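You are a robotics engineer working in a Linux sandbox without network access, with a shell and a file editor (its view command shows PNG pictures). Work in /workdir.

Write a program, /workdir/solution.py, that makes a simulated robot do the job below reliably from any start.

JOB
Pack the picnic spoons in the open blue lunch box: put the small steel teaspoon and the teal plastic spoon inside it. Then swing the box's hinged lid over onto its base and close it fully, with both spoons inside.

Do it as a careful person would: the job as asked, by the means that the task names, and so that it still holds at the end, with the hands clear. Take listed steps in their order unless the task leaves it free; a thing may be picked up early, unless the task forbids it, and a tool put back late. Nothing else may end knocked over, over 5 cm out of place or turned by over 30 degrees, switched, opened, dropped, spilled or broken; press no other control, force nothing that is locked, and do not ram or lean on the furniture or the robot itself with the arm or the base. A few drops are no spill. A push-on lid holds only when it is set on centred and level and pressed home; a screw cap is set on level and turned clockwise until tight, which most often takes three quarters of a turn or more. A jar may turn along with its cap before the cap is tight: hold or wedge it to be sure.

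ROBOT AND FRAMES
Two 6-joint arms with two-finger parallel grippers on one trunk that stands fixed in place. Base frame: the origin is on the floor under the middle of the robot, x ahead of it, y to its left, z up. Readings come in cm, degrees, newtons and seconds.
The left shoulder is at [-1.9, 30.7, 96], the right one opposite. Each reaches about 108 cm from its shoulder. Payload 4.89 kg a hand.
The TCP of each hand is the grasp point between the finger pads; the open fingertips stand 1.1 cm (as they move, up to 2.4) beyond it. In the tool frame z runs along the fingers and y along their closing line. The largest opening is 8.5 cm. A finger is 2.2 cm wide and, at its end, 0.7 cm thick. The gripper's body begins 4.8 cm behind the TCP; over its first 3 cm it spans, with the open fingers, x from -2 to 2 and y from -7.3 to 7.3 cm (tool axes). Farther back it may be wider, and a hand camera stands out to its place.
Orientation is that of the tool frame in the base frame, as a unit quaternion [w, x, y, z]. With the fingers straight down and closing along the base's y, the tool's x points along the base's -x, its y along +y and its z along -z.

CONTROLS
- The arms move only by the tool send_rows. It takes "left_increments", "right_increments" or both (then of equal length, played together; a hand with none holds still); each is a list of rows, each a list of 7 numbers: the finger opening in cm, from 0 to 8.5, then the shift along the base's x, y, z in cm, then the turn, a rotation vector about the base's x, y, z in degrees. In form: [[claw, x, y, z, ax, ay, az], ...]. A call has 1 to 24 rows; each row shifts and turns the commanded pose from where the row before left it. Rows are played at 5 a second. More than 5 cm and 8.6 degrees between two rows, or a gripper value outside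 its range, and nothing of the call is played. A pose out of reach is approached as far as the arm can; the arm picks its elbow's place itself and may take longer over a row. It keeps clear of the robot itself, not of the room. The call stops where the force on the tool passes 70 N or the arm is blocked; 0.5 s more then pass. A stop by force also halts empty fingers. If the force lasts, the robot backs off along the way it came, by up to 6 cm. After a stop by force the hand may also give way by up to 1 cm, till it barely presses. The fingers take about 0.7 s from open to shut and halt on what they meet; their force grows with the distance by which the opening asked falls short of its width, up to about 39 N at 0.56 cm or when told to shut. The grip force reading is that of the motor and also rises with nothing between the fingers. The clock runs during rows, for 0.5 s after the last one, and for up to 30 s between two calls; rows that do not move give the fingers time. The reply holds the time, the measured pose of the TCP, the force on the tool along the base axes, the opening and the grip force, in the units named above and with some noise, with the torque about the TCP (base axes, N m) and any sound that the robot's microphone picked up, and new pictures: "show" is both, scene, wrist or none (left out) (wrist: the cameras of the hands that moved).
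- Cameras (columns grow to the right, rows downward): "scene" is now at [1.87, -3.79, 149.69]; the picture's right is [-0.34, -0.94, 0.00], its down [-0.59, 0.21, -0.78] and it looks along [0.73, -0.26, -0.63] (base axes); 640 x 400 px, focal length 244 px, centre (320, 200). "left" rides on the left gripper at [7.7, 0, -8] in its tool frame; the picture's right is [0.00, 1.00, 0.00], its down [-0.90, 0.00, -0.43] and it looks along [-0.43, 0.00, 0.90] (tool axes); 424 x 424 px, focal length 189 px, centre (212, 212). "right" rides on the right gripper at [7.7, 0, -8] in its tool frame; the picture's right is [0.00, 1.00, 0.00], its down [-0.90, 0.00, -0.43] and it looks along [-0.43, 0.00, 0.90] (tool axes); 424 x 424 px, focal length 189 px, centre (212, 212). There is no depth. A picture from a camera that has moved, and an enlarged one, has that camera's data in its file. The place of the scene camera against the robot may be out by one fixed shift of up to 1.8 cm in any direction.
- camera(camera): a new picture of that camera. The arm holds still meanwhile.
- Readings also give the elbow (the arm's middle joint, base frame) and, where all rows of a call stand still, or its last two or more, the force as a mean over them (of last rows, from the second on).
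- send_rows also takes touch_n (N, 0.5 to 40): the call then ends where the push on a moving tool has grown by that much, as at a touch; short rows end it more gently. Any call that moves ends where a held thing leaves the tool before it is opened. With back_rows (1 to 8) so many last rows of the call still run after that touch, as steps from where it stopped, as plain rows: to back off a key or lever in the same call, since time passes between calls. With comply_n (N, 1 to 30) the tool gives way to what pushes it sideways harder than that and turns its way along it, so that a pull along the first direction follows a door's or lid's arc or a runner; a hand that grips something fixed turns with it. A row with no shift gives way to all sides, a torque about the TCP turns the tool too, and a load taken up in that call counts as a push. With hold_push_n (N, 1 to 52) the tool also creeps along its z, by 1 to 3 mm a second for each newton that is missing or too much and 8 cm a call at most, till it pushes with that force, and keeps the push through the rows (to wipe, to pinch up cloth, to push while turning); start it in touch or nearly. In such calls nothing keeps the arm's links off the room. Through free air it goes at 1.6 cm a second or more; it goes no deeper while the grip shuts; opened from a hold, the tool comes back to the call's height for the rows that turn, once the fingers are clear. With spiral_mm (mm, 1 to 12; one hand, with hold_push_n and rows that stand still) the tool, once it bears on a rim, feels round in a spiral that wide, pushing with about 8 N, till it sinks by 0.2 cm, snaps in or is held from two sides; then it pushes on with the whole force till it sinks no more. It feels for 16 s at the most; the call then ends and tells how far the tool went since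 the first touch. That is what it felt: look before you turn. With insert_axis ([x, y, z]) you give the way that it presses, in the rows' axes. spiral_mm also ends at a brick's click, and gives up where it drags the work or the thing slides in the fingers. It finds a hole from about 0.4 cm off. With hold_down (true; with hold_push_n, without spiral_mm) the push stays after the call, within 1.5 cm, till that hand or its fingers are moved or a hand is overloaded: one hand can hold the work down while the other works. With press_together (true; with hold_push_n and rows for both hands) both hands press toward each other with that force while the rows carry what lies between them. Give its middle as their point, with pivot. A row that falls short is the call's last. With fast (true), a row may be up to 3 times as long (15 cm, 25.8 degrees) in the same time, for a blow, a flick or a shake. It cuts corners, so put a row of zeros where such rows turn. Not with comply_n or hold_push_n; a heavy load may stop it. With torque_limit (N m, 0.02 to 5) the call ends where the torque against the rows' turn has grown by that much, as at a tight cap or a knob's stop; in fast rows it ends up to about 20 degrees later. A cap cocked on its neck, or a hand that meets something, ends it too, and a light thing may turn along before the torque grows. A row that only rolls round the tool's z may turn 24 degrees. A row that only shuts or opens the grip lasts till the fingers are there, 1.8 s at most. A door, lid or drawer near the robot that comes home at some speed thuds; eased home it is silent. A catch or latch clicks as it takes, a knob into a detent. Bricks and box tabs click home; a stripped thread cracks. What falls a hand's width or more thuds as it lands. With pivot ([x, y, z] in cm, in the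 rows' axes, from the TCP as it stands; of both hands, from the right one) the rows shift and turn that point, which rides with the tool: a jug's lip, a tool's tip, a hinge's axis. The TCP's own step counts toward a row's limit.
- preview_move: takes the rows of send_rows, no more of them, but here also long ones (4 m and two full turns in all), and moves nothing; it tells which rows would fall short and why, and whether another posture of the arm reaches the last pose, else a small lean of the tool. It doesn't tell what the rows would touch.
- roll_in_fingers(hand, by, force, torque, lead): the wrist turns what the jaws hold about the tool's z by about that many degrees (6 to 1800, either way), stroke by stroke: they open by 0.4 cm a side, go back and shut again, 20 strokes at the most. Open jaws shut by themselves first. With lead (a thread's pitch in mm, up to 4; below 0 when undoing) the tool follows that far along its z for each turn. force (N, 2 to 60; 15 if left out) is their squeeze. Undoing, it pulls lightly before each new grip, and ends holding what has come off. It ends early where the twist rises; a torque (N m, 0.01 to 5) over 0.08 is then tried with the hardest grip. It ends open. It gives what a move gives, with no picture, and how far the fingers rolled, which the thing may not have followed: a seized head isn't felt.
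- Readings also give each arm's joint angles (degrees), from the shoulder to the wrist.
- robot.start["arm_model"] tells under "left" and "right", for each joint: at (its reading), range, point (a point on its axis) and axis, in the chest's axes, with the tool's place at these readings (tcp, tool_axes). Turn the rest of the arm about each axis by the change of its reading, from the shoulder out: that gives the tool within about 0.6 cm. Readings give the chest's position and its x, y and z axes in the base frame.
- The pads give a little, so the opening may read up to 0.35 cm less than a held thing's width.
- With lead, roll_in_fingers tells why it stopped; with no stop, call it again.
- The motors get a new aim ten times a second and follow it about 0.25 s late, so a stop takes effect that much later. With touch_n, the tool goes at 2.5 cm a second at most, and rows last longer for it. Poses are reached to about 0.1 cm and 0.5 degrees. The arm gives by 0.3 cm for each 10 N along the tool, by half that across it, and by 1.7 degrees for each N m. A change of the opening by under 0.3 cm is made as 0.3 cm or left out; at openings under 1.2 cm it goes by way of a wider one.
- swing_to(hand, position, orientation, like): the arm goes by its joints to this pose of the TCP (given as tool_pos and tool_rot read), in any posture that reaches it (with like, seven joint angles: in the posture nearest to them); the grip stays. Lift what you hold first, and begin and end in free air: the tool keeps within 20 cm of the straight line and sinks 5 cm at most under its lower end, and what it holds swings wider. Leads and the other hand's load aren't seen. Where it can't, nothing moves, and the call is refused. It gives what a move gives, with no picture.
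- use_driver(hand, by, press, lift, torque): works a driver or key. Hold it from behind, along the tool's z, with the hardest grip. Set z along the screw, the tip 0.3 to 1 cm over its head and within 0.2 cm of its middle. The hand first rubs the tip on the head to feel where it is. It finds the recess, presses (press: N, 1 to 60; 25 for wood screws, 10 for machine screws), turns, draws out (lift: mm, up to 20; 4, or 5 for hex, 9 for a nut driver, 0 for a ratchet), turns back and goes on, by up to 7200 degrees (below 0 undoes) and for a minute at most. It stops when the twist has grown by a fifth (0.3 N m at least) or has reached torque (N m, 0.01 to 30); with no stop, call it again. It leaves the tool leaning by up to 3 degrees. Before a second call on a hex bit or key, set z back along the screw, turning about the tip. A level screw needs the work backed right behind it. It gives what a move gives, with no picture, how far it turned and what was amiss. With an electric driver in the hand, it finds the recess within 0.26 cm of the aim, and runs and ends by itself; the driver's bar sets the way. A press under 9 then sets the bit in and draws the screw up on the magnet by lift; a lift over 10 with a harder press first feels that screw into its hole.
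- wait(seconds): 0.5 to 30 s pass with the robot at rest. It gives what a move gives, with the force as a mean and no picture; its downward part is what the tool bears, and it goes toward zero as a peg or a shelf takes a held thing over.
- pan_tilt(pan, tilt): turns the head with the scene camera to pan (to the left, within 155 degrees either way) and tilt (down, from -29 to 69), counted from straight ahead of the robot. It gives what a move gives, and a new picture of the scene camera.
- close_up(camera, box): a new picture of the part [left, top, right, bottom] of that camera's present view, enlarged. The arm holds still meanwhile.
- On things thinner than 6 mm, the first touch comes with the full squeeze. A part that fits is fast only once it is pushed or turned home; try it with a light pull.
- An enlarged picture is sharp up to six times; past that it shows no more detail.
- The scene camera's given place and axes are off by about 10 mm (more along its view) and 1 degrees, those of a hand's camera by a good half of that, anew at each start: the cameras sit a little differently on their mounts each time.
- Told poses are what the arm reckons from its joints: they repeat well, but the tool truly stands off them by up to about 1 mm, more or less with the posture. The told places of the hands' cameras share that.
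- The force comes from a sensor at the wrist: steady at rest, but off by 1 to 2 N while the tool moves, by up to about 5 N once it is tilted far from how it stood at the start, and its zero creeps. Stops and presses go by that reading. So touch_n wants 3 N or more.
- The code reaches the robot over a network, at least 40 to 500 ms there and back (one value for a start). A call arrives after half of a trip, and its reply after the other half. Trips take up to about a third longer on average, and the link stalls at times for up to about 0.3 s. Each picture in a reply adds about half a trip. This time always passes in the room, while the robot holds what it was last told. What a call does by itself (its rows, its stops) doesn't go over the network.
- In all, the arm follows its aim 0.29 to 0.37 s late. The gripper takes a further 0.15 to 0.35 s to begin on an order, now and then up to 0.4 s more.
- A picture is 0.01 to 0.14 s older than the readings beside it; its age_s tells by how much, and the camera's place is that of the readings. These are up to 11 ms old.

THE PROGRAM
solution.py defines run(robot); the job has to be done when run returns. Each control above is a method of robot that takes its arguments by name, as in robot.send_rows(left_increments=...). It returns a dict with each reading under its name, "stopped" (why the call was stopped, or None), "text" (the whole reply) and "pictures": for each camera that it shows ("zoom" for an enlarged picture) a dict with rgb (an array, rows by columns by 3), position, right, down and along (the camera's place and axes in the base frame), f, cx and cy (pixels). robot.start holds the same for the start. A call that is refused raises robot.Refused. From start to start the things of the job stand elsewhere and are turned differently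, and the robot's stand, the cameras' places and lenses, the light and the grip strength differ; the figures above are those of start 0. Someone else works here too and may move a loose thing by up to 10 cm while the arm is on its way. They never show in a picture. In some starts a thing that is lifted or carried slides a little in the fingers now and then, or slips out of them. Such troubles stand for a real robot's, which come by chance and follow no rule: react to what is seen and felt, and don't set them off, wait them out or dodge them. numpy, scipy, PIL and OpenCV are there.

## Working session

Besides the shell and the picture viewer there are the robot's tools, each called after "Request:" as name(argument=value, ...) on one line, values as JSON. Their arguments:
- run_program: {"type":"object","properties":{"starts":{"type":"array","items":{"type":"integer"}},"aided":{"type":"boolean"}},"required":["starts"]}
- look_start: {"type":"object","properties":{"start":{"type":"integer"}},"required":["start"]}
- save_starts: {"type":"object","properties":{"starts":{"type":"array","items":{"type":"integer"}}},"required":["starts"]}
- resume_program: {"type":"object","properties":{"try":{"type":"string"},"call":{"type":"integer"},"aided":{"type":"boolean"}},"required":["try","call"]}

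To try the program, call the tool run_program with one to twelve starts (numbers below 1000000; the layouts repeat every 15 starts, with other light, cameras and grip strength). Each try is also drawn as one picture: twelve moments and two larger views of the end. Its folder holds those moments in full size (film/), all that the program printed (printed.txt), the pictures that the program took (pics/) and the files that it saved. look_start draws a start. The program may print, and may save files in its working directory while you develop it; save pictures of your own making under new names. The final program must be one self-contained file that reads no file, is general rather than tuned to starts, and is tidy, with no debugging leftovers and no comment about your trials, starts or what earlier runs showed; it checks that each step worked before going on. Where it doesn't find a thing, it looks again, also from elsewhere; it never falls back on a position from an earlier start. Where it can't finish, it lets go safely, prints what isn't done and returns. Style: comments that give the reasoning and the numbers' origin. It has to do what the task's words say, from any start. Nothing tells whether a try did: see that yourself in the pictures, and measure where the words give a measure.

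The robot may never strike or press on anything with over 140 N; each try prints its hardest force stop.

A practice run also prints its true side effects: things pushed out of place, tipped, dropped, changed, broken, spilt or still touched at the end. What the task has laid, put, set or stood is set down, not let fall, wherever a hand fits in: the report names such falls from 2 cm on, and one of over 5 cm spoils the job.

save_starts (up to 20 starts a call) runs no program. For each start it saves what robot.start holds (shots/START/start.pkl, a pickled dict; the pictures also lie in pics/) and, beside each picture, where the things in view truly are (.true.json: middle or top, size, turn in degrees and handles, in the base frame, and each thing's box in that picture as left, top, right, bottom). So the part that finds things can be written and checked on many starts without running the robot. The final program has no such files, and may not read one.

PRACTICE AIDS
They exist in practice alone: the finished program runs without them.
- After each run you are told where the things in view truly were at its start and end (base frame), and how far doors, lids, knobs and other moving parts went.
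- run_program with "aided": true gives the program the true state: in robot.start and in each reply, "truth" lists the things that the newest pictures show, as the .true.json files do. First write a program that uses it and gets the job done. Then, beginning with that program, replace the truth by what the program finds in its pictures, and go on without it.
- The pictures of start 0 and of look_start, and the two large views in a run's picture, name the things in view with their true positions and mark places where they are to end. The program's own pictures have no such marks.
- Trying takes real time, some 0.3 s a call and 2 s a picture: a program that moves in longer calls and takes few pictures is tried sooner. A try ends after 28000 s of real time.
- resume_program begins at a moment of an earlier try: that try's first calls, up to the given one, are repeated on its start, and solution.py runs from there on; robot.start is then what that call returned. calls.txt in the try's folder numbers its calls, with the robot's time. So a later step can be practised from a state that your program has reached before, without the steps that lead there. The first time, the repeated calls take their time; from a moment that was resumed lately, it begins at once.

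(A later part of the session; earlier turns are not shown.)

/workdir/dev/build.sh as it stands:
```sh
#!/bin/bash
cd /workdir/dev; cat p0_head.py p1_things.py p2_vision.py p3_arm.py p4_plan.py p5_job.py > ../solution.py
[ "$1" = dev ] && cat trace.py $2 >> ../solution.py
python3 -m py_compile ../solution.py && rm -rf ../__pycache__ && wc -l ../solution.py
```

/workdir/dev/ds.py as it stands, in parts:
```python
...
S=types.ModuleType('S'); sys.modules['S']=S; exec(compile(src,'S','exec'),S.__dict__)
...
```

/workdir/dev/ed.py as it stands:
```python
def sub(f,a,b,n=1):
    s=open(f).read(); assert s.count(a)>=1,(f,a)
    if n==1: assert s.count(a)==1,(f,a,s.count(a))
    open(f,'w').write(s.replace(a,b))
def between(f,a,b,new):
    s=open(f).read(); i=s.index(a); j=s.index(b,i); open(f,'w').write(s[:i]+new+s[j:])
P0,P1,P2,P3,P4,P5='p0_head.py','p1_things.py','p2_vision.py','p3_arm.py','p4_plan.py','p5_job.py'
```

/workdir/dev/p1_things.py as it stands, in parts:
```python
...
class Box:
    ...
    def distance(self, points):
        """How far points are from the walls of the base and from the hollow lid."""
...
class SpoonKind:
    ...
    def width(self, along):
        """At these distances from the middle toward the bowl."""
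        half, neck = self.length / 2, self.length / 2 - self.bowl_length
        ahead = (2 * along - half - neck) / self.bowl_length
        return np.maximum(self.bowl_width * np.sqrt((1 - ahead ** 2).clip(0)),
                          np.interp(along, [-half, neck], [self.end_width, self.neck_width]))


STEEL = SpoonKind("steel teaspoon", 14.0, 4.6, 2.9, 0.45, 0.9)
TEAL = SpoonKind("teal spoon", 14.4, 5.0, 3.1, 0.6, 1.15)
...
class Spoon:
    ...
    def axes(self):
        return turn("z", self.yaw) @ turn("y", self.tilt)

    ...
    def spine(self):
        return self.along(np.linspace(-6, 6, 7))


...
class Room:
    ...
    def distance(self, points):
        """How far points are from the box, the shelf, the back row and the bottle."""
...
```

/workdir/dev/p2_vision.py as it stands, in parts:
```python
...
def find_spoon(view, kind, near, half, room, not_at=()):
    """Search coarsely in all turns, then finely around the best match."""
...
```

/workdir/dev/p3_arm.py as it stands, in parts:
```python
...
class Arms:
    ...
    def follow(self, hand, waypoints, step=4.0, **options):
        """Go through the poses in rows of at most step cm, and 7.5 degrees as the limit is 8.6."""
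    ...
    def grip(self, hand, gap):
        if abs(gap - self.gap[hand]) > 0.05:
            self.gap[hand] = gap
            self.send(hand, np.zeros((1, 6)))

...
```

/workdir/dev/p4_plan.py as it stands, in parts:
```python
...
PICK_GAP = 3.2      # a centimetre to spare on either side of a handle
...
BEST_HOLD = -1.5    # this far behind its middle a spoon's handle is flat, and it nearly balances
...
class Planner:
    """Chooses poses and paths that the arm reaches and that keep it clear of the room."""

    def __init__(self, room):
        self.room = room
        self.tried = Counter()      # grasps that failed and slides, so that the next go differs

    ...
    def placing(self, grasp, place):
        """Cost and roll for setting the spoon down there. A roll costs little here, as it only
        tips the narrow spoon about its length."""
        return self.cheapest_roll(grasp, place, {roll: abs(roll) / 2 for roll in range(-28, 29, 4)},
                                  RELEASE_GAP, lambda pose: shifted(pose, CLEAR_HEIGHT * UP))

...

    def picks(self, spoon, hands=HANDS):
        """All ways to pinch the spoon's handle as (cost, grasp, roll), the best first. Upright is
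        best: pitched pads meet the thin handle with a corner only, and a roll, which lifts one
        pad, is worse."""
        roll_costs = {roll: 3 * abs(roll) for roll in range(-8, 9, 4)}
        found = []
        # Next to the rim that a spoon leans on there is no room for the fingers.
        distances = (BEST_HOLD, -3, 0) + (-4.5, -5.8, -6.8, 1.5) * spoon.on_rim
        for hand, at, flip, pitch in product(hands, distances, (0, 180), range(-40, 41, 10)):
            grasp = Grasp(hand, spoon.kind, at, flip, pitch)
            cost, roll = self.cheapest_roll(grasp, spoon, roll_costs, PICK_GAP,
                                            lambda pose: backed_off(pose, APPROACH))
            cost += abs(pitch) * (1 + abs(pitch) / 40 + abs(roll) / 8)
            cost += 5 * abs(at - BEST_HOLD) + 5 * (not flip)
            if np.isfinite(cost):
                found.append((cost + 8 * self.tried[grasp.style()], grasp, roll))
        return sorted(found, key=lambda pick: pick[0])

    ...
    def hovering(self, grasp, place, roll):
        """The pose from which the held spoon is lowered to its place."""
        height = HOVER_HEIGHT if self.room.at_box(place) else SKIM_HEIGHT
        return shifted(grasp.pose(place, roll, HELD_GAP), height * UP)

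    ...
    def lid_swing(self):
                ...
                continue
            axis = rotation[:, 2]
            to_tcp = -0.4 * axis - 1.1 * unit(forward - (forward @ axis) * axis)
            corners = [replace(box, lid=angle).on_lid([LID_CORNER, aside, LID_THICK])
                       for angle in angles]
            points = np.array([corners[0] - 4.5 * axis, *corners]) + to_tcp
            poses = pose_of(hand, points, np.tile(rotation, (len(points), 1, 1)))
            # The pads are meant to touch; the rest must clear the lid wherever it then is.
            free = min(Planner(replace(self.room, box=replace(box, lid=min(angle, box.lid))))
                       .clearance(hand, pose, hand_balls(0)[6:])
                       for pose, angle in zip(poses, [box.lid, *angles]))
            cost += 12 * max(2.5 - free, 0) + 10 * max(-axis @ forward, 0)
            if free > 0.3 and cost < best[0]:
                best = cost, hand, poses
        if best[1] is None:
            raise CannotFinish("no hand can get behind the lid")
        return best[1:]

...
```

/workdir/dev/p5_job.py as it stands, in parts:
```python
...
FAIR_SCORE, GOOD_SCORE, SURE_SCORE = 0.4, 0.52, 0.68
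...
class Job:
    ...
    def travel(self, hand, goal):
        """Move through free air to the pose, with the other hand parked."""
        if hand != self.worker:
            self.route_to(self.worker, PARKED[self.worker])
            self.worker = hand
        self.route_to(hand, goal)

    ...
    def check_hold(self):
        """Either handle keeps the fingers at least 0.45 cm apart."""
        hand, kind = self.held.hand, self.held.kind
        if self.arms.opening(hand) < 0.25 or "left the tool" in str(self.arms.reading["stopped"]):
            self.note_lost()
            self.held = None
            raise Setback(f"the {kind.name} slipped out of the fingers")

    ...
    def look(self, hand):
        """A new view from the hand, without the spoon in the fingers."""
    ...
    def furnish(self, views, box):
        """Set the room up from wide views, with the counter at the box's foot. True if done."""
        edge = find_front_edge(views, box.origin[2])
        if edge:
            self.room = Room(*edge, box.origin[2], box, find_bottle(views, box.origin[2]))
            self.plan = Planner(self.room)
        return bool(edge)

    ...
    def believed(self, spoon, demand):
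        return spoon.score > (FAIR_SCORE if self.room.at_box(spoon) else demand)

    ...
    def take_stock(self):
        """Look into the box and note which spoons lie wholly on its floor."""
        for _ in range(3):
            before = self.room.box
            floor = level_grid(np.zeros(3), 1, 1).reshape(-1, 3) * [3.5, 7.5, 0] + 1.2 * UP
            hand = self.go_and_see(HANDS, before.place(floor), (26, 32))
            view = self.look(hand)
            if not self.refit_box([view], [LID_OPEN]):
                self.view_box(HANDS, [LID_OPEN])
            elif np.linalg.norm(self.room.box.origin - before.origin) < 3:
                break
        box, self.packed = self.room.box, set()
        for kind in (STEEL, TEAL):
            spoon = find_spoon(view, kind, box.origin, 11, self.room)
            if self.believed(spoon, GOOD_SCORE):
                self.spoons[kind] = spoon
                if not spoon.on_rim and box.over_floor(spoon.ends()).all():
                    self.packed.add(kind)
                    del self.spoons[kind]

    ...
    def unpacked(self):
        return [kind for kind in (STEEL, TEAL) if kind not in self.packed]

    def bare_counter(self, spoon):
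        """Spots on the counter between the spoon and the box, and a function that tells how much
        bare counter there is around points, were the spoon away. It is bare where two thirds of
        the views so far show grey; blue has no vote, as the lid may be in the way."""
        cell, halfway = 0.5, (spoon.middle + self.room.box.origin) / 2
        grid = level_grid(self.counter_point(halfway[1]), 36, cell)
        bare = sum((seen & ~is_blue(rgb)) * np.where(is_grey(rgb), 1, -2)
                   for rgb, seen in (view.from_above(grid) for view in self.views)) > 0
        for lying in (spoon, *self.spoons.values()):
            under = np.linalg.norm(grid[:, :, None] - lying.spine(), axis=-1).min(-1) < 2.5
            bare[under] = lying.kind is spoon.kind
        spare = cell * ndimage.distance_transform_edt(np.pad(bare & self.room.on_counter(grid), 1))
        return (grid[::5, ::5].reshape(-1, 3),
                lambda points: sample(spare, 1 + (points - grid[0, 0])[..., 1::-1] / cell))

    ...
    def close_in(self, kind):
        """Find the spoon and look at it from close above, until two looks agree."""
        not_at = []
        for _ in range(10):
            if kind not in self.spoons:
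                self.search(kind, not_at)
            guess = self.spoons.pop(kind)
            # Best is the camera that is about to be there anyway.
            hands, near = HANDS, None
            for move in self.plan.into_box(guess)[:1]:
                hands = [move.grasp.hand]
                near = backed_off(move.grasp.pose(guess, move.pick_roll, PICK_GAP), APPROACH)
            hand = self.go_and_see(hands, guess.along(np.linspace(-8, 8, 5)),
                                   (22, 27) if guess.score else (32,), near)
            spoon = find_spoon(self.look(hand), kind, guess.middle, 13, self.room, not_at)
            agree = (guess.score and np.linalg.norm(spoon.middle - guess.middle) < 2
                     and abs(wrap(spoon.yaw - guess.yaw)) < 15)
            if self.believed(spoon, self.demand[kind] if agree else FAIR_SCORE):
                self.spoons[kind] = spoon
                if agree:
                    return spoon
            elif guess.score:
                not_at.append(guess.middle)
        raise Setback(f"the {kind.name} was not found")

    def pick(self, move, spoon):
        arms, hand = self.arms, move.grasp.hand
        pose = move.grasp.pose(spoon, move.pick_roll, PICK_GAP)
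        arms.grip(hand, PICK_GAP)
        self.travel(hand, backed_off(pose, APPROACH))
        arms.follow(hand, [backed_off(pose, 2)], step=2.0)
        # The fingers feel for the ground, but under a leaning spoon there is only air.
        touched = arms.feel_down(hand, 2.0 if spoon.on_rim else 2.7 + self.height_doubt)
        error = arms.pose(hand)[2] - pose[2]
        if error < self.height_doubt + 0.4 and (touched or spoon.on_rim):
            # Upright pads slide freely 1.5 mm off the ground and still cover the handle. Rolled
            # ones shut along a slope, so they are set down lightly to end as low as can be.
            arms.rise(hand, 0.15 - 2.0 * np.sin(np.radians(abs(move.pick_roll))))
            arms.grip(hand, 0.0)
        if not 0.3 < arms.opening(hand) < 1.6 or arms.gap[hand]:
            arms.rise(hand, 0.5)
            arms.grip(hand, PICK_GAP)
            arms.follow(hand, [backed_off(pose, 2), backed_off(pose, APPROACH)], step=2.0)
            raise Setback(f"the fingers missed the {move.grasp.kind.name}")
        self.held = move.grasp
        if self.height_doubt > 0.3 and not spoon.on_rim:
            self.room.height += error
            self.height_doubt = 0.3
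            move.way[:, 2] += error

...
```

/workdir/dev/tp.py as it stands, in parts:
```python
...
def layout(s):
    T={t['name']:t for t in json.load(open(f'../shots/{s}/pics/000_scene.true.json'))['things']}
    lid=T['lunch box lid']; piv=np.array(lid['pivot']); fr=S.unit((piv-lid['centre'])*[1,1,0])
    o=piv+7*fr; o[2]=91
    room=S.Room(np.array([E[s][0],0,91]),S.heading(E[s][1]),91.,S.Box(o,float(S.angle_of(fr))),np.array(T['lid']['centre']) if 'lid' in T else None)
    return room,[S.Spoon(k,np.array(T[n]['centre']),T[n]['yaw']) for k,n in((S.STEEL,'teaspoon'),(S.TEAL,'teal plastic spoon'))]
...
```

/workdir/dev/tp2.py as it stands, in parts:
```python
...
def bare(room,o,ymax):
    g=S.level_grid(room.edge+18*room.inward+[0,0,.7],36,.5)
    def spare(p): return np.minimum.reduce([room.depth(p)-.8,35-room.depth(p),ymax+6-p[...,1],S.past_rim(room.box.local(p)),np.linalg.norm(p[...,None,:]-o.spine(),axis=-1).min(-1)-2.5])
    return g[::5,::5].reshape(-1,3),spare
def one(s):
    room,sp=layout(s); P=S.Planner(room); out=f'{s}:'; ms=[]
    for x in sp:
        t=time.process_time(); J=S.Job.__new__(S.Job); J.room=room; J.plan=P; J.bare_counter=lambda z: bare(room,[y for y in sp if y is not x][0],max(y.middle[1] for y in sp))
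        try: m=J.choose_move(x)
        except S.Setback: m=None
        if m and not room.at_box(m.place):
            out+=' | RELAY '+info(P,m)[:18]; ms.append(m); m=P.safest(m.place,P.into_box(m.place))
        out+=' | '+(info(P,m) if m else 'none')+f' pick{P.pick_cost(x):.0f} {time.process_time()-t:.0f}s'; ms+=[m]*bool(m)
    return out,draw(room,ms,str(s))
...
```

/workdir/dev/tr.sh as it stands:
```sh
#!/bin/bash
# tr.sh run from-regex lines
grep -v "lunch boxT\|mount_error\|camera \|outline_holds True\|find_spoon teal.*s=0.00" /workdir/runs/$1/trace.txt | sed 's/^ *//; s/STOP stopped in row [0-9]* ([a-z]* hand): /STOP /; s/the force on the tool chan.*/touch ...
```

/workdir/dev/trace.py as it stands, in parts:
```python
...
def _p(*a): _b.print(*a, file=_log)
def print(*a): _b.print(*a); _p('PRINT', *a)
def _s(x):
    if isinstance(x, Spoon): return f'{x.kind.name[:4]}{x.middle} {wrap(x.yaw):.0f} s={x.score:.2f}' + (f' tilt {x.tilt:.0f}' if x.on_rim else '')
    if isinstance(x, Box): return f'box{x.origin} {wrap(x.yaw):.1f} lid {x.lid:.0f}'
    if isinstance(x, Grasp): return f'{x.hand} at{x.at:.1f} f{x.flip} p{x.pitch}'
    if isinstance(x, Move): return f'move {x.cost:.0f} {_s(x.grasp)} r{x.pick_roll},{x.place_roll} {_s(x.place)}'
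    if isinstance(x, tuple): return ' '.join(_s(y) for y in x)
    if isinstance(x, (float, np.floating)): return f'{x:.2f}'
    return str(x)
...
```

```bash
cd /workdir/dev; python3 t22.py | grep "^02[12]"; for r in ../runs/02[12]_*; do echo -n "$(basename $r): "; sed '/^swing_lid/,$d' $r/trace.txt | grep "TRUE lunch boxT" | awk '{print $4,$5,$7}' | uniq | tr '\n' '|'; echo -n " stops: "; grep STOP $r/trace.txt | grep -v "force on the tool chan\|held thing left" | wc -l; done; ./tr.sh 022_start49 "^pack" 500 | grep -v "find_\|^#.*gap \(3\.\|2\.\)\|take_stock" | head -120
```

```text
021_start40 teas height 2-3 off its way 2.3 from [73.1  1.9 94.1 90.   1. ] to [ 70.5   4.5  91.7 101.   18. ]
021_start40 teal height 2-2 off its way 1.7 from [69.7 19.7 94.1 -4.   4. ] to [63.   0.5 91.6 12.   2. ]
022_start42 teas height 2-2 off its way 1.7 from [ 88.   23.5  94.1 -57.    1. ] to [  83.7   20.3   91.7 -147.     0. ]
022_start42 teas height 0-2 off its way 0.7 from [78.2 14.8 91.7 61.   5. ] to [77.8 14.2 91.7 60.   0. ]
022_start42 teas height 2-3 off its way 0.6 from [77.6 14.3 94.2 60.   9. ] to [ 84.    8.8  91.7 -10.   13. ]
022_start47 teal height 2-2 off its way 1.1 from [  64.3   28.7   94.2 -168.     1. ] to [ 68.6  -5.5  91.7 179.    5. ]
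022_start49 teal height 1-1 off its way 0.5 from [87.  21.2 93.1 -7.  12. ] to [ 87.2  21.8  91.7 -12.    1. ]
022_start49 teas height 2-3 off its way 1.3 from [ 88.3   8.9  94.1 -87.   16. ] to [  83.4    3.9   91.7 -103.    18. ]
022_start49 teal height 0-2 off its way 0.2 from [90.2  9.9 91.7 -1.   1. ] to [89.8  9.9 91.7 -1.   0. ]
022_start53 teas height 2-5 off its way 1.5 from [ 70.2   3.3  94.1 -53.    4. ] to [ 72.5 -12.9  91.7 -37.    5. ]
022_start53 teal height 2-3 off its way 2.6 from [  66.5   14.1   94.1 -179.     3. ] to [ 71.9   8.8  91.7 168.    0. ]
021_start40: [72.9, -17.8, -26.0| stops: 0
022_start30: [69.8, -27.3, 123.0| stops: 0
022_start42: [89.4, -17.7, -31.0| stops: 0
022_start45: [69.8, -27.3, 123.0| stops: 0
022_start46: [65.9, -5.2, -176.0| stops: 0
022_start47: [80.9, -24.5, -23.0| stops: 0
022_start48: [77.1, -19.0, 103.0| stops: 0
022_start49: [92.3, -13.3, -11.0| stops: 0
022_start51: [74.3, -16.2, 165.0| stops: 0
022_start52: [71.3, -19.0, 64.0|[71.1, -19.1, 63.0| stops: 0
022_start53: [64.9, -26.1, 142.0| stops: 0
pack t 15.8
search t 15.8
#13 t19.2 r n12 [44.95, -42.0, 125.99] Fz -1.9 gap 0.0  
#14 t22.7 l n10 [78.18, 19.12, 124.48] Fz 0.2 gap 0.0  
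#16 t32.0 l n24 [87.7, 14.29, 105.28] Fz 0.5 gap 0.0  
#17 t34.1 l n3 [89.02, 13.7, 102.78] Fz 0.6 gap 0.0  
slide t 34.1
bare_counter t 34.1
#19 t43.7 l n18 [91.55, 9.84, 104.37] Fz 0.5 gap 0.0  
#20 t45.4 l n5 [93.0, 7.5, 96.37] Fz 0.8 gap 0.0  
#21 t48.1 l n15 [93.04, 7.51, 94.03] Fz 2.2 gap 0.0 STOP touch
TRUE teaspoon [92.0, 4.1, 91.7] -104.0 7
#22 t48.9 l n1 [93.02, 7.51, 94.0] Fz 7.8 gap 0.0  
TRUE teaspoon [92.0, 4.1, 91.7] -104.0 9
#23 t52.4 l n14 [87.05, 12.68, 93.93] Fz 5.0 gap 0.0  
TRUE teaspoon [86.2, 9.0, 91.7] -104.0 13
#24 t53.9 l n4 [86.0, 14.4, 100.87] Fz -0.2 gap 0.0  
TRUE teaspoon [86.1, 9.0, 91.7] -103.0 18
#25 t57.8 l n15 [85.68, 19.05, 112.77] Fz 0.4 gap 0.0  
#27 t60.9 l n4 [86.46, 19.02, 103.24] Fz 0.5 gap 0.0  
bare_counter t 60.9
choose_move -> move 236 left at-3.0 f0 p-30 r4,4 stee[ 92.8 -11.4  92.2] -11 s=0.00  0 h=91.09
pick t 60.9
#35 t104.5 l n1 [87.22, 13.21, 94.19] Fz 9.4 gap 0.23  
TRUE teaspoon [86.7, 8.9, 92.0] -94.0 93
#36 t105.4 l n1 [87.21, 13.15, 94.19] Fz 1.4 gap 0.23  
TRUE teaspoon [86.6, 8.8, 92.0] -94.0 93
TRUE teaspoon [88.1, 8.8, 91.7] -88.0 18
PRINT Trying again: the fingers missed the steel teaspoon.
pack t 113.8
bare_counter t 123.6
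choose_move -> move 339 left at-1.5 f0 p0 r0,0 teal[90.4 22.2 91.8] 0 s=1.00  0 h=91.09
pick t 123.6
#48 t145.6 l n1 [85.6, 21.4, 93.4] Fz 0.1 gap 0.82  
carry t 145.6
#49 t146.9 l n3 [85.6, 21.41, 95.77] Fz -0.7 gap 0.82  
TRUE teal [87.0, 21.2, 93.1] -7.0 12
#50 t148.2 l n8 [87.33, 21.79, 95.85] Fz 0.3 gap 0.0 STOP the held thing left the tool; the commanded p 
TRUE teal [87.2, 21.8, 91.7] -12.0 1
PRINT Trying again: the teal spoon slipped out of the fingers.
#51 t153.8 l n22 [82.26, -3.45, 112.32] Fz 0.4 gap 0.0  
pack t 153.8
#53 t162.4 l n24 [44.98, 32.04, 126.01] Fz 0.3 gap 0.0  
#54 t167.9 r n24 [70.94, -8.39, 113.23] Fz -0.6 gap 0.0  
#55 t170.2 r n8 [79.51, 2.86, 109.12] Fz -0.3 gap 0.0  
#57 t177.3 r n24 [53.55, -30.79, 121.78] Fz -1.2 gap 0.0  
#58 t179.6 r n8 [44.96, -41.95, 126.04] Fz -1.9 gap 0.0  
#59 t183.2 l n15 [87.15, 7.56, 106.7] Fz 0.2 gap 0.0  
bare_counter t 183.2
choose_move -> move 239 left at-1.5 f0 p-40 r0,8 stee[ 92.8 -11.2  92. ] -11 s=0.00  0 h=90.89
pick t 183.2
#66 t223.0 l n1 [88.23, 11.87, 93.55] Fz 1.2 gap 0.76  
TRUE teaspoon [88.3, 8.8, 91.7] -87.0 16
carry t 223.0
#67 t224.2 l n3 [88.21, 11.97, 95.94] Fz -0.5 gap 0.76  
TRUE teaspoon [88.3, 8.9, 94.1] -87.0 16
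#68 t227.2 l n24 [82.74, 3.66, 96.6] Fz 0.4 gap 0.0 STOP the held thing left the tool; the commanded  
TRUE teaspoon [83.4, 3.9, 91.7] -103.0 18
PRINT Trying again: the steel teaspoon slipped out of the fingers.
#69 t231.1 l n13 [84.41, -9.02, 108.78] Fz 0.4 gap 0.0  
pack t 231.1
#71 t239.7 l n24 [86.18, 18.92, 114.74] Fz -0.1 gap 0.0  
#72 t241.1 l n4 [87.52, 23.23, 115.91] Fz -0.2 gap 0.0  
#74 t243.9 l n3 [90.06, 21.25, 106.47] Fz 0.1 gap 0.0  
bare_counter t 243.9
choose_move -> move 263 left at-1.5 f0 p0 r0,-20 teal[90.4 10.  91.6] 0 s=1.00  0 h=90.89
pick t 243.9
#81 t279.0 l n1 [85.78, 21.99, 93.39] Fz 0.5 gap 0.82  
TRUE teal [87.1, 21.7, 91.7] -11.0 1
carry t 279.0
#82 t280.3 l n3 [85.79, 22.02, 95.79] Fz -0.5 gap 0.82  
TRUE teal [87.1, 21.7, 94.0] -11.0 1
#83 t282.9 l n9 [88.97, 10.67, 96.05] Fz -0.6 gap 0.82  
TRUE teal [90.4, 10.0, 94.4] 0.0 19
put_down t 282.9
set_down t 282.9
#84 t285.8 l n12 [88.96, 10.71, 93.51] Fz 1.5 gap 0.82 STOP touch
TRUE teaspoon [83.6, 3.9, 91.7] -103.0 5
TRUE teal [90.3, 10.1, 91.9] 0.0 19
#85 t286.6 l n1 [88.99, 10.72, 93.81] Fz -0.1 gap 0.82  
TRUE teal [90.3, 10.1, 92.2] 0.0 19
TRUE teal [90.2, 9.9, 91.7] -1.0 1
#89 t299.4 r n24 [78.76, 10.13, 101.04] Fz -0.9 gap 0.0  
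bare_counter t 299.4
choose_move -> move 237 right at-1.5 f180 p30 r0,12 teal[ 91.8 -15.   92. ] -11 s=0.00  0 h=90.89
pick t 299.4
#96 t338.3 r n1 [87.93, 9.95, 93.76] Fz 0.2 gap 0.82  
carry t 338.3
#97 t339.6 r n3 [87.74, 9.98, 96.06] Fz -0.8 gap 0.0 STOP the held thing left the tool; the commanded  
TRUE teal [89.8, 9.9, 91.7] -1.0 0
PRINT Trying again: the teal spoon slipped out of the fingers.
#98 t344.2 r n16 [83.92, -11.45, 108.87] Fz -0.6 gap 0.0  
pack t 344.2
#100 t352.2 r n24 [81.78, -5.42, 113.15] Fz -0.5 gap 0.0  
#101 t354.6 r n9 [80.97, -3.14, 114.79] Fz -0.7 gap 0.0  
#103 t360.9 r n20 [44.94, -41.96, 126.08] Fz -2.4 gap 0.0  
bare_counter t 364.9
choose_move -> move 272 left at0.0 f0 p-40 r0,8 stee[ 92.7 -11.2  92. ] -11 s=0.00  0 h=90.89
pick t 364.9
#111 t389.8 l n1 [83.93, 5.48, 93.55] Fz 0.6 gap 0.69  
TRUE teaspoon [83.7, 3.9, 91.7] -100.0 4
TRUE teal [89.6, 9.9, 91.7] -1.0 1
carry t 389.8
#112 t391.1 l n3 [83.82, 5.34, 95.94] Fz -1.3 gap 0.69  
TRUE teaspoon [83.6, 3.7, 94.1] -100.0 4
TRUE teal [89.7, 9.8, 92.9] -1.0 14
#113 t396.5 l n24 [83.76, -9.21, 99.6] Fz -0.1 gap 0.69  
TRUE teaspoon [85.3, -9.6, 97.8] -22.0 4
TRUE teal [87.3, 7.4, 91.7] 18.0 0
#114 t398.3 l n5 [90.93, -11.13, 98.68] Fz -0.5 gap 0.69  
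TRUE teaspoon [92.5, -11.2, 96.9] -12.0 4
put_in_box t 398.3
set_down t 398.3
#117 t403.0 l n19 [90.95, -11.13, 93.93] Fz 1.2 gap 0.69 STOP touch
TRUE teaspoon [92.6, -11.2, 92.1] -12.0 4
TRUE lunch box [92.3, -13.3, 93.2] -11.0 0
#118 t403.9 l n1 [90.94, -11.14, 94.21] Fz -0.5 gap 0.69  
TRUE teaspoon [92.6, -11.2, 92.4] -12.0 4
TRUE teaspoon [92.5, -11.2, 92.1] -12.0 0
pack t 409.6
```

```bash
cd /workdir/dev; mkdir -p bak3; cp p?_*.py bak3/; cat inject.py; cat > e.py <<'EOF'
from ed import *
sub(P4,'''    def __init__(self, room):
        self.room = room
''','''    def __init__(self, room, spoons):
        self.room = room
        self.spoons = spoons        # those known to lie about, by kind
''')
sub(P4,'''            free = min(Planner(replace(self.room, box=replace(box, lid=min(angle, box.lid))))
''','''            free = min(Planner(replace(self.room, box=replace(box, lid=min(angle, box.lid))), {})
''')
sub(P5,'Planner(self.room)','Planner(self.room, self.spoons)')
sub(P4,'''    def picks(self''','''    def hemmed_in(self, spoon, at):
        """Whether the fingers, 2.2 cm wide, would meet the other spoon at this grasp."""
        sweep = spoon.along(at) + np.outer(np.linspace(-0.5, 0.5, 5) * PICK_GAP, spoon.axes()[:, 1])
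        along = np.linspace(-7, 7, 29)
        return any((spatial.distance.cdist(sweep, near.along(along)) - kind.width(along) / 2).min()
                   < 1.2 for kind, near in self.spoons.items() if kind is not spoon.kind and near.score)

    def picks(self''')
sub(P4,'''        return any((spatial.distance.cdist(sweep, near.along(along)) - kind.width(along) / 2).min()
                   < 1.2 for kind, near in self.spoons.items() if kind is not spoon.kind and near.score)
''','''        gaps = [spatial.distance.cdist(sweep, lying.along(along)) - kind.width(along) / 2
                for kind, lying in self.spoons.items() if kind is not spoon.kind and lying.score]
        return bool(np.any(np.array(gaps) < 1.2))
''')
between(P4,'''        # Next to the rim that a spoon leans on''','''        for hand, at, flip, pitch''','''        # Next to the other spoon, or the rim that it leans on, the fingers have to go elsewhere.
        cramped = spoon.on_rim or self.hemmed_in(spoon, BEST_HOLD)
        distances = {at: 5 * abs(at - BEST_HOLD) + 60 * self.hemmed_in(spoon, at)
                     for at in (BEST_HOLD, -3, 0) + (-4.5, -5.8, -6.8, 1.5) * cramped}
''')
sub(P4,'cost += 5 * abs(at - BEST_HOLD) + 5 * (not flip)','cost += distances[at] + 5 * (not flip)')
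sub(P5,'''            spoon = find_spoon(self.look(hand), kind, guess.middle, 13, self.room, not_at)
''','''            view = self.look(hand)
            spoon = find_spoon(view, kind, guess.middle, 13, self.room, not_at)
''')
sub(P5,'''                if agree:
                    return spoon
''','''                if agree:
                    self.note_neighbour(view, spoon)
                    return spoon
''')
sub(P5,'''    def pick(self''','''    def note_neighbour(self, view, spoon):
        for kind in set(self.unpacked()) - {spoon.kind}:
            neighbour = find_spoon(view, kind, spoon.middle, 13, self.room)
            if self.believed(neighbour, GOOD_SCORE):
                self.spoons[kind] = neighbour

    def pick(self''')
sub(P5,'''            under = np.linalg.norm(grid[:, :, None] - lying.spine(), axis=-1).min(-1) < 2.5
            bare[under] = lying.kind is spoon.kind
''','''            away = np.linalg.norm(grid[:, :, None] - lying.spine(), axis=-1).min(-1)
            bare[away < (2.5 if lying.score else 7.0)] = lying.kind is spoon.kind
''')
EOF
python3 e.py; awk 'length>100 {print FILENAME": "FNR": "length}' p?_*.py
cat > inject2.py <<'EOF'

# ---- dev fault injection: the teaspoon is let go over or beside the teal spoon
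_carry = Job.carry; _done = []
def _carry2(self, move):
    if _done or move.grasp.kind is not STEEL or TEAL not in self.spoons: return _carry(self, move)
    _done.append(1); hand = move.grasp.hand; teal = self.spoons[TEAL]
    self.arms.follow(hand, move.way[:1], 1.0)
    case = int(abs(self.room.box.origin[1]) * 37) % 4
    aside, ahead, turned = ((1.7, 0, 0), (0, -1.5, 70), (1.0, 0, 20), (2.2, 2, 0))[case]
    options = [Spoon(STEEL, teal.middle + teal.axes() @ [ahead, s * aside, 0], teal.yaw + s * turned + f) for s in (1, -1) for f in (0, 180)]
    place = min(options, key=lambda p: self.plan.placing(move.grasp, p)[0])
    _p('INJECT', case, _s(place))
    self.travel(hand, self.plan.hovering(move.grasp, place, self.plan.placing(move.grasp, place)[1]))
    self.arms.grip(hand, 3.0); self.arms.grip(hand, 0.0); self.check_hold()
Job.carry = _carry2
EOF
./build.sh dev inject2.py; python3 - <<'EOF'
from tp import *
room,sp=layout(8); P=S.Planner(room,{x.kind:x for x in sp})
for off,tn in (((0,1.7),0),((-1.5,0),70),((0,4),0)):
    x=S.Spoon(S.STEEL,sp[1].middle+sp[1].axes()@[*off,0],sp[1].yaw+tn,1); sp[1].score=1
    print(P.picks(x)[0][0],P.picks(x)[0][1].at)
EOF
sed -i 's/S.Planner(room)/S.Planner(room,{})/' tp.py tp2.py t2?.py
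```

```text
# ---- dev fault injection: let the first spoon go above the rim
_put = Job.put_in_box; _cnt = [0]
def _put2(self, spoon):
    _cnt[0] += 1
    if _cnt[0] != 1 + int(abs(self.arms.mount['left'][0]) * 1000) % 2: return _put(self, spoon)
    rng = np.random.default_rng(int(abs(self.room.box.origin[0]) * 1000)); box = self.room.box; hand = self.held.hand
    for _ in range(3000):
        p = np.array([rng.uniform(-4, 11), rng.uniform(-14, 14), RIM_HEIGHT + 2.5])
        if not -3.5 < past_rim(p) < 2.0: continue
        place = Spoon(spoon.kind, box.place(p), rng.uniform(0, 360))
        if box.distance(place.spine()).min() < 1.5 or past_rim(box.local(place.ends())).max() < 2 or past_rim(box.local(place.ends())).min() > -1.5: continue
        cost, roll, _ = self.plan.placing(self.held, spoon, [place])
        if cost < 14: break
    pose = self.held.pose(place, roll, HELD_GAP)
    _p('INJECT', p, wrap(place.yaw - box.yaw))
    self.travel(hand, pose); self.arms.grip(hand, 3.0); self.arms.rise(hand, 3); self.arms.grip(hand, 0.0); self.check_hold()
Job.put_in_box = _put2
1851 ../solution.py
60.0 -1.5
7.5 -3
0.0 -1.5
```

Request:
run_program(starts=[1,3,6,8,10,14], aided=true)

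```text
start 1: the program ran to its end; ended at 236 s after 110 calls; force stops 0; side effects: none; picture: runs/023_start1/film.png
truly, at the start (base frame, cm): teaspoon middle [69.4, 21.5, 91.7], turned -175.0 degrees; lunch box top [65.9, -5.2, 91.4], turned -176.0 degrees; teal plastic spoon middle [72.2, 30.4, 91.7], turned -179.0 degrees; lunch box lid middle [66.7, -16.4, 102.0], turned to 105.0 degrees (shut 0.0, open 105.0)
truly, at the end (base frame, cm): teal plastic spoon middle [65.7, -3.2, 92.1], turned -176.0 degrees; lunch box lid middle [65.8, -5.0, 97.7], turned to -0.0 degrees (shut 0.0, open 105.0)
truly, parts that move: lunch box lid turns from 0 (shut) to 105 (open) degrees: 105 at the start, -0 to 105 on the way, -0 at the end; top dish cupboard drawer slides from 0 (shut) to 475 (open) mm: 0 at the start, 0 to 0 on the way, 0 at the end; second dish cupboard drawer slides from 0 (shut) to 475 (open) mm: 0 at the start, 0 to 0 on the way, 0 at the end; left dish cupboard cupboard door turns from 0 (shut) to 94 (open) degrees: 0 at the start, 0 to 0 on the way, 0 at the end
Trying again: the steel teaspoon slipped out of the fingers.
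Trying again: the teal spoon slipped out of the fingers.
Done: both spoons are in the lunch box and its lid is latched.

start 3: the program ran to its end; ended at 212 s after 96 calls; force stops 0; side effects: none; picture: runs/023_start3/film.png
truly, at the start (base frame, cm): teaspoon middle [72.7, 8.2, 91.7], turned 64.0 degrees; teal plastic spoon middle [81.9, 22.9, 91.7], turned -140.0 degrees; lunch box lid middle [66.2, -21.5, 102.0], turned to 105.0 degrees (shut 0.0, open 105.0)
truly, at the end (base frame, cm): lunch box lid middle [77.2, -19.1, 97.7], turned to -0.0 degrees (shut 0.0, open 105.0)
truly, parts that move: lunch box lid turns from 0 (shut) to 105 (open) degrees: 105 at the start, -0 to 105 on the way, -0 at the end; top dish cupboard drawer slides from 0 (shut) to 475 (open) mm: 0 at the start, 0 to 0 on the way, 0 at the end; left dish cupboard cupboard door turns from 0 (shut) to 94 (open) degrees: 0 at the start, 0 to 0 on the way, 0 at the end; second dish cupboard drawer slides from 0 (shut) to 475 (open) mm: 0 at the start, 0 to 0 on the way, 0 at the end
Trying again: the fingers missed the steel teaspoon.
Done: both spoons are in the lunch box and its lid is latched.

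start 6: the program ran to its end; ended at 234 s after 107 calls; force stops 0; side effects: none; picture: runs/023_start6/film.png
truly, at the start (base frame, cm): teaspoon middle [59.4, 10.7, 91.7], turned -20.0 degrees; lunch box top [74.3, -16.2, 91.4], turned 165.0 degrees; teal plastic spoon middle [74.1, 13.6, 91.7], turned -62.0 degrees; lunch box lid middle [71.5, -27.0, 102.0], turned to 105.0 degrees (shut 0.0, open 105.0)
truly, at the end (base frame, cm): lunch box lid middle [74.4, -15.9, 97.7], turned to -0.0 degrees (shut 0.0, open 105.0); lid middle [81.8, -44.0, 112.0], turned -177.0 degrees
truly, parts that move: lunch box lid turns from 0 (shut) to 105 (open) degrees: 105 at the start, 0 to 105 on the way, -0 at the end; top dish cupboard drawer slides from 0 (shut) to 475 (open) mm: 0 at the start, 0 to 0 on the way, 0 at the end; second dish cupboard drawer slides from 0 (shut) to 475 (open) mm: 0 at the start, 0 to 0 on the way, 0 at the end; left dish cupboard cupboard door turns from 0 (shut) to 94 (open) degrees: 0 at the start, 0 to 0 on the way, 0 at the end
Trying again: the steel teaspoon slipped out of the fingers.
Trying again: the fingers missed the teal spoon.
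Done: both spoons are in the lunch box and its lid is latched.

start 8: the program ran to its end; ended at 214 s after 95 calls; force stops 0; side effects: none; picture: runs/023_start8/film.png
truly, at the start (base frame, cm): teaspoon middle [70.2, 3.4, 91.7], turned -56.0 degrees; lunch box top [64.9, -26.1, 91.4], turned 142.0 degrees; teal plastic spoon middle [66.5, 14.1, 91.7], turned -180.0 degrees; lunch box lid middle [58.0, -34.9, 102.0], turned to 105.0 degrees (shut 0.0, open 105.0); lid middle [79.4, -47.6, 112.0], turned 179.0 degrees; lunch box middle [64.9, -26.1, 93.1], turned 142.0 degrees
truly, at the end (base frame, cm): lunch box lid middle [65.0, -25.9, 97.7], turned to -0.0 degrees (shut 0.0, open 105.0); lid middle [79.4, -47.6, 112.0], turned 179.0 degrees; lunch box middle [64.8, -26.2, 93.1], turned 142.0 degrees; water bottle middle [79.4, -47.6, 101.6], turned 179.0 degrees
truly, parts that move: lunch box lid turns from 0 (shut) to 105 (open) degrees: 105 at the start, -0 to 105 on the way, -0 at the end; top dish cupboard drawer slides from 0 (shut) to 475 (open) mm: 0 at the start, 0 to 0 on the way, 0 at the end; second dish cupboard drawer slides from 0 (shut) to 475 (open) mm: 0 at the start, 0 to 0 on the way, 0 at the end
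Trying again: the steel teaspoon slipped out of the fingers.
Done: both spoons are in the lunch box and its lid is latched.

start 10: the program ran to its end; ended at 351 s after 116 calls; force stops 0; side effects: none; picture: runs/023_start10/film.png
truly, at the start (base frame, cm): teaspoon middle [73.3, 1.9, 91.7], turned 93.0 degrees; lunch box top [72.9, -17.8, 91.4], turned -26.0 degrees; teal plastic spoon middle [69.7, 19.6, 91.7], turned -3.0 degrees; lunch box lid middle [77.9, -7.8, 102.0], turned to 105.0 degrees (shut 0.0, open 105.0)
truly, at the end (base frame, cm): lunch box lid middle [72.8, -18.0, 97.7], turned to -0.0 degrees (shut 0.0, open 105.0); lid middle [82.2, -52.3, 112.0], turned 180.0 degrees
truly, parts that move: lunch box lid turns from 0 (shut) to 105 (open) degrees: 105 at the start, -0 to 105 on the way, -0 at the end; top dish cupboard drawer slides from 0 (shut) to 475 (open) mm: 0 at the start, 0 to 0 on the way, 0 at the end; second dish cupboard drawer slides from 0 (shut) to 475 (open) mm: 0 at the start, 0 to 0 on the way, 0 at the end; left dish cupboard cupboard door turns from 0 (shut) to 94 (open) degrees: 0 at the start, 0 to 0 on the way, 0 at the end
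Trying again: the steel teaspoon slipped out of the fingers.
Done: both spoons are in the lunch box and its lid is latched.

start 14: the program ran to its end; ended at 317 s after 112 calls; force stops 0; side effects: none; picture: runs/023_start14/film.png
truly, at the start (base frame, cm): teaspoon middle [70.3, 2.6, 91.7], turned -16.0 degrees; lunch box top [66.0, -15.4, 91.4], turned -65.0 degrees; teal plastic spoon middle [74.3, 15.5, 91.7], turned -150.0 degrees; lunch box lid middle [76.1, -10.6, 102.0], turned to 105.0 degrees (shut 0.0, open 105.0); lunch box middle [66.0, -15.4, 93.1], turned -65.0 degrees; lid middle [79.4, -55.9, 112.0], turned 177.0 degrees
truly, at the end (base frame, cm): lunch box lid middle [65.9, -15.5, 97.7], turned to -0.0 degrees (shut 0.0, open 105.0); lid middle [79.4, -55.9, 112.0], turned 177.0 degrees
truly, parts that move: lunch box lid turns from 0 (shut) to 105 (open) degrees: 105 at the start, -0 to 105 on the way, -0 at the end; top dish cupboard drawer slides from 0 (shut) to 475 (open) mm: 0 at the start, 0 to 0 on the way, 0 at the end; second dish cupboard drawer slides from 0 (shut) to 475 (open) mm: 0 at the start, 0 to 0 on the way, 0 at the end; left dish cupboard cupboard door turns from 0 (shut) to 94 (open) degrees: 0 at the start, 0 to 0 on the way, 0 at the end
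Trying again: the fingers missed the steel teaspoon.
Trying again: the steel teaspoon slipped out of the fingers.
Done: both spoons are in the lunch box and its lid is latched.
```

```bash
cd /workdir/dev; for r in 1 6 8 10 14; do echo "== $r"; ./tr.sh 023_start$r "INJECT" 200 | grep "INJECT\|PRINT\|TRUE te\|choose_move\|^slide\|^carry\|^search" | sed '/^carry/q' | cut -c1-80 | tail -11; done
```

```text
== 1
INJECT 0 stee[72.1 28.8 91.8] -180 s=0.00
TRUE teaspoon [72.4, 28.8, 94.3] -179.0 4
TRUE teaspoon [72.6, 29.0, 91.7] -178.0 18
TRUE teal [72.6, 32.8, 91.7] 167.0 4
PRINT Trying again: the steel teaspoon slipped out of the fingers.
choose_move -> move 47 left at-1.5 f180 p0 r0,12 teal[65.7 -3.4 92.1] -176 s=0.0
TRUE teal [72.6, 32.9, 91.7] 167.0 4
carry t 81.0
== 6
TRUE teal [74.6, 14.6, 91.7] -44.0 5
PRINT Trying again: the steel teaspoon slipped out of the fingers.
choose_move -> move 75 left at1.5 f180 p-10 r0,12 teal[ 74.4 -14.3  91.9] 165 s=
TRUE teal [74.7, 14.7, 91.7] -44.0 4
TRUE teal [74.6, 14.7, 92.2] -44.0 4
TRUE teal [74.7, 14.6, 91.7] -44.0 0
PRINT Trying again: the fingers missed the teal spoon.
choose_move -> move 56 left at-1.5 f0 p0 r0,-16 stee[ 73.6 -18.   91.9] -15 s=0.
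TRUE teal [74.8, 14.7, 91.7] -44.0 6
TRUE teaspoon [73.4, 11.0, 91.7] -57.0 5
carry t 132.0
== 8
INJECT 3 stee[64.6 12.2 91.6] -178 s=0.00
TRUE teaspoon [64.8, 12.2, 94.0] -179.0 1
TRUE teaspoon [65.2, 11.4, 91.7] -176.0 0
TRUE teal [67.1, 15.6, 91.7] 162.0 0
PRINT Trying again: the steel teaspoon slipped out of the fingers.
choose_move -> move 42 right at-1.5 f180 p0 r0,12 teal[ 66.2 -24.5  92.1] 142 s=
TRUE teal [67.1, 15.8, 91.7] 163.0 4
carry t 88.2
== 10
INJECT 3 stee[71.9 21.8 91.6] 177 s=0.00
TRUE teaspoon [71.3, 21.8, 94.0] 177.0 8
TRUE teaspoon [72.0, 21.6, 91.7] 177.0 5
PRINT Trying again: the steel teaspoon slipped out of the fingers.
choose_move -> move 121 right at-6.8 f180 p0 r0,0 teal[65.5  7.2 91.7] -30 s=1.0
TRUE teal [69.6, 19.4, 91.7] -5.0 0
carry t 123.7
== 14
```

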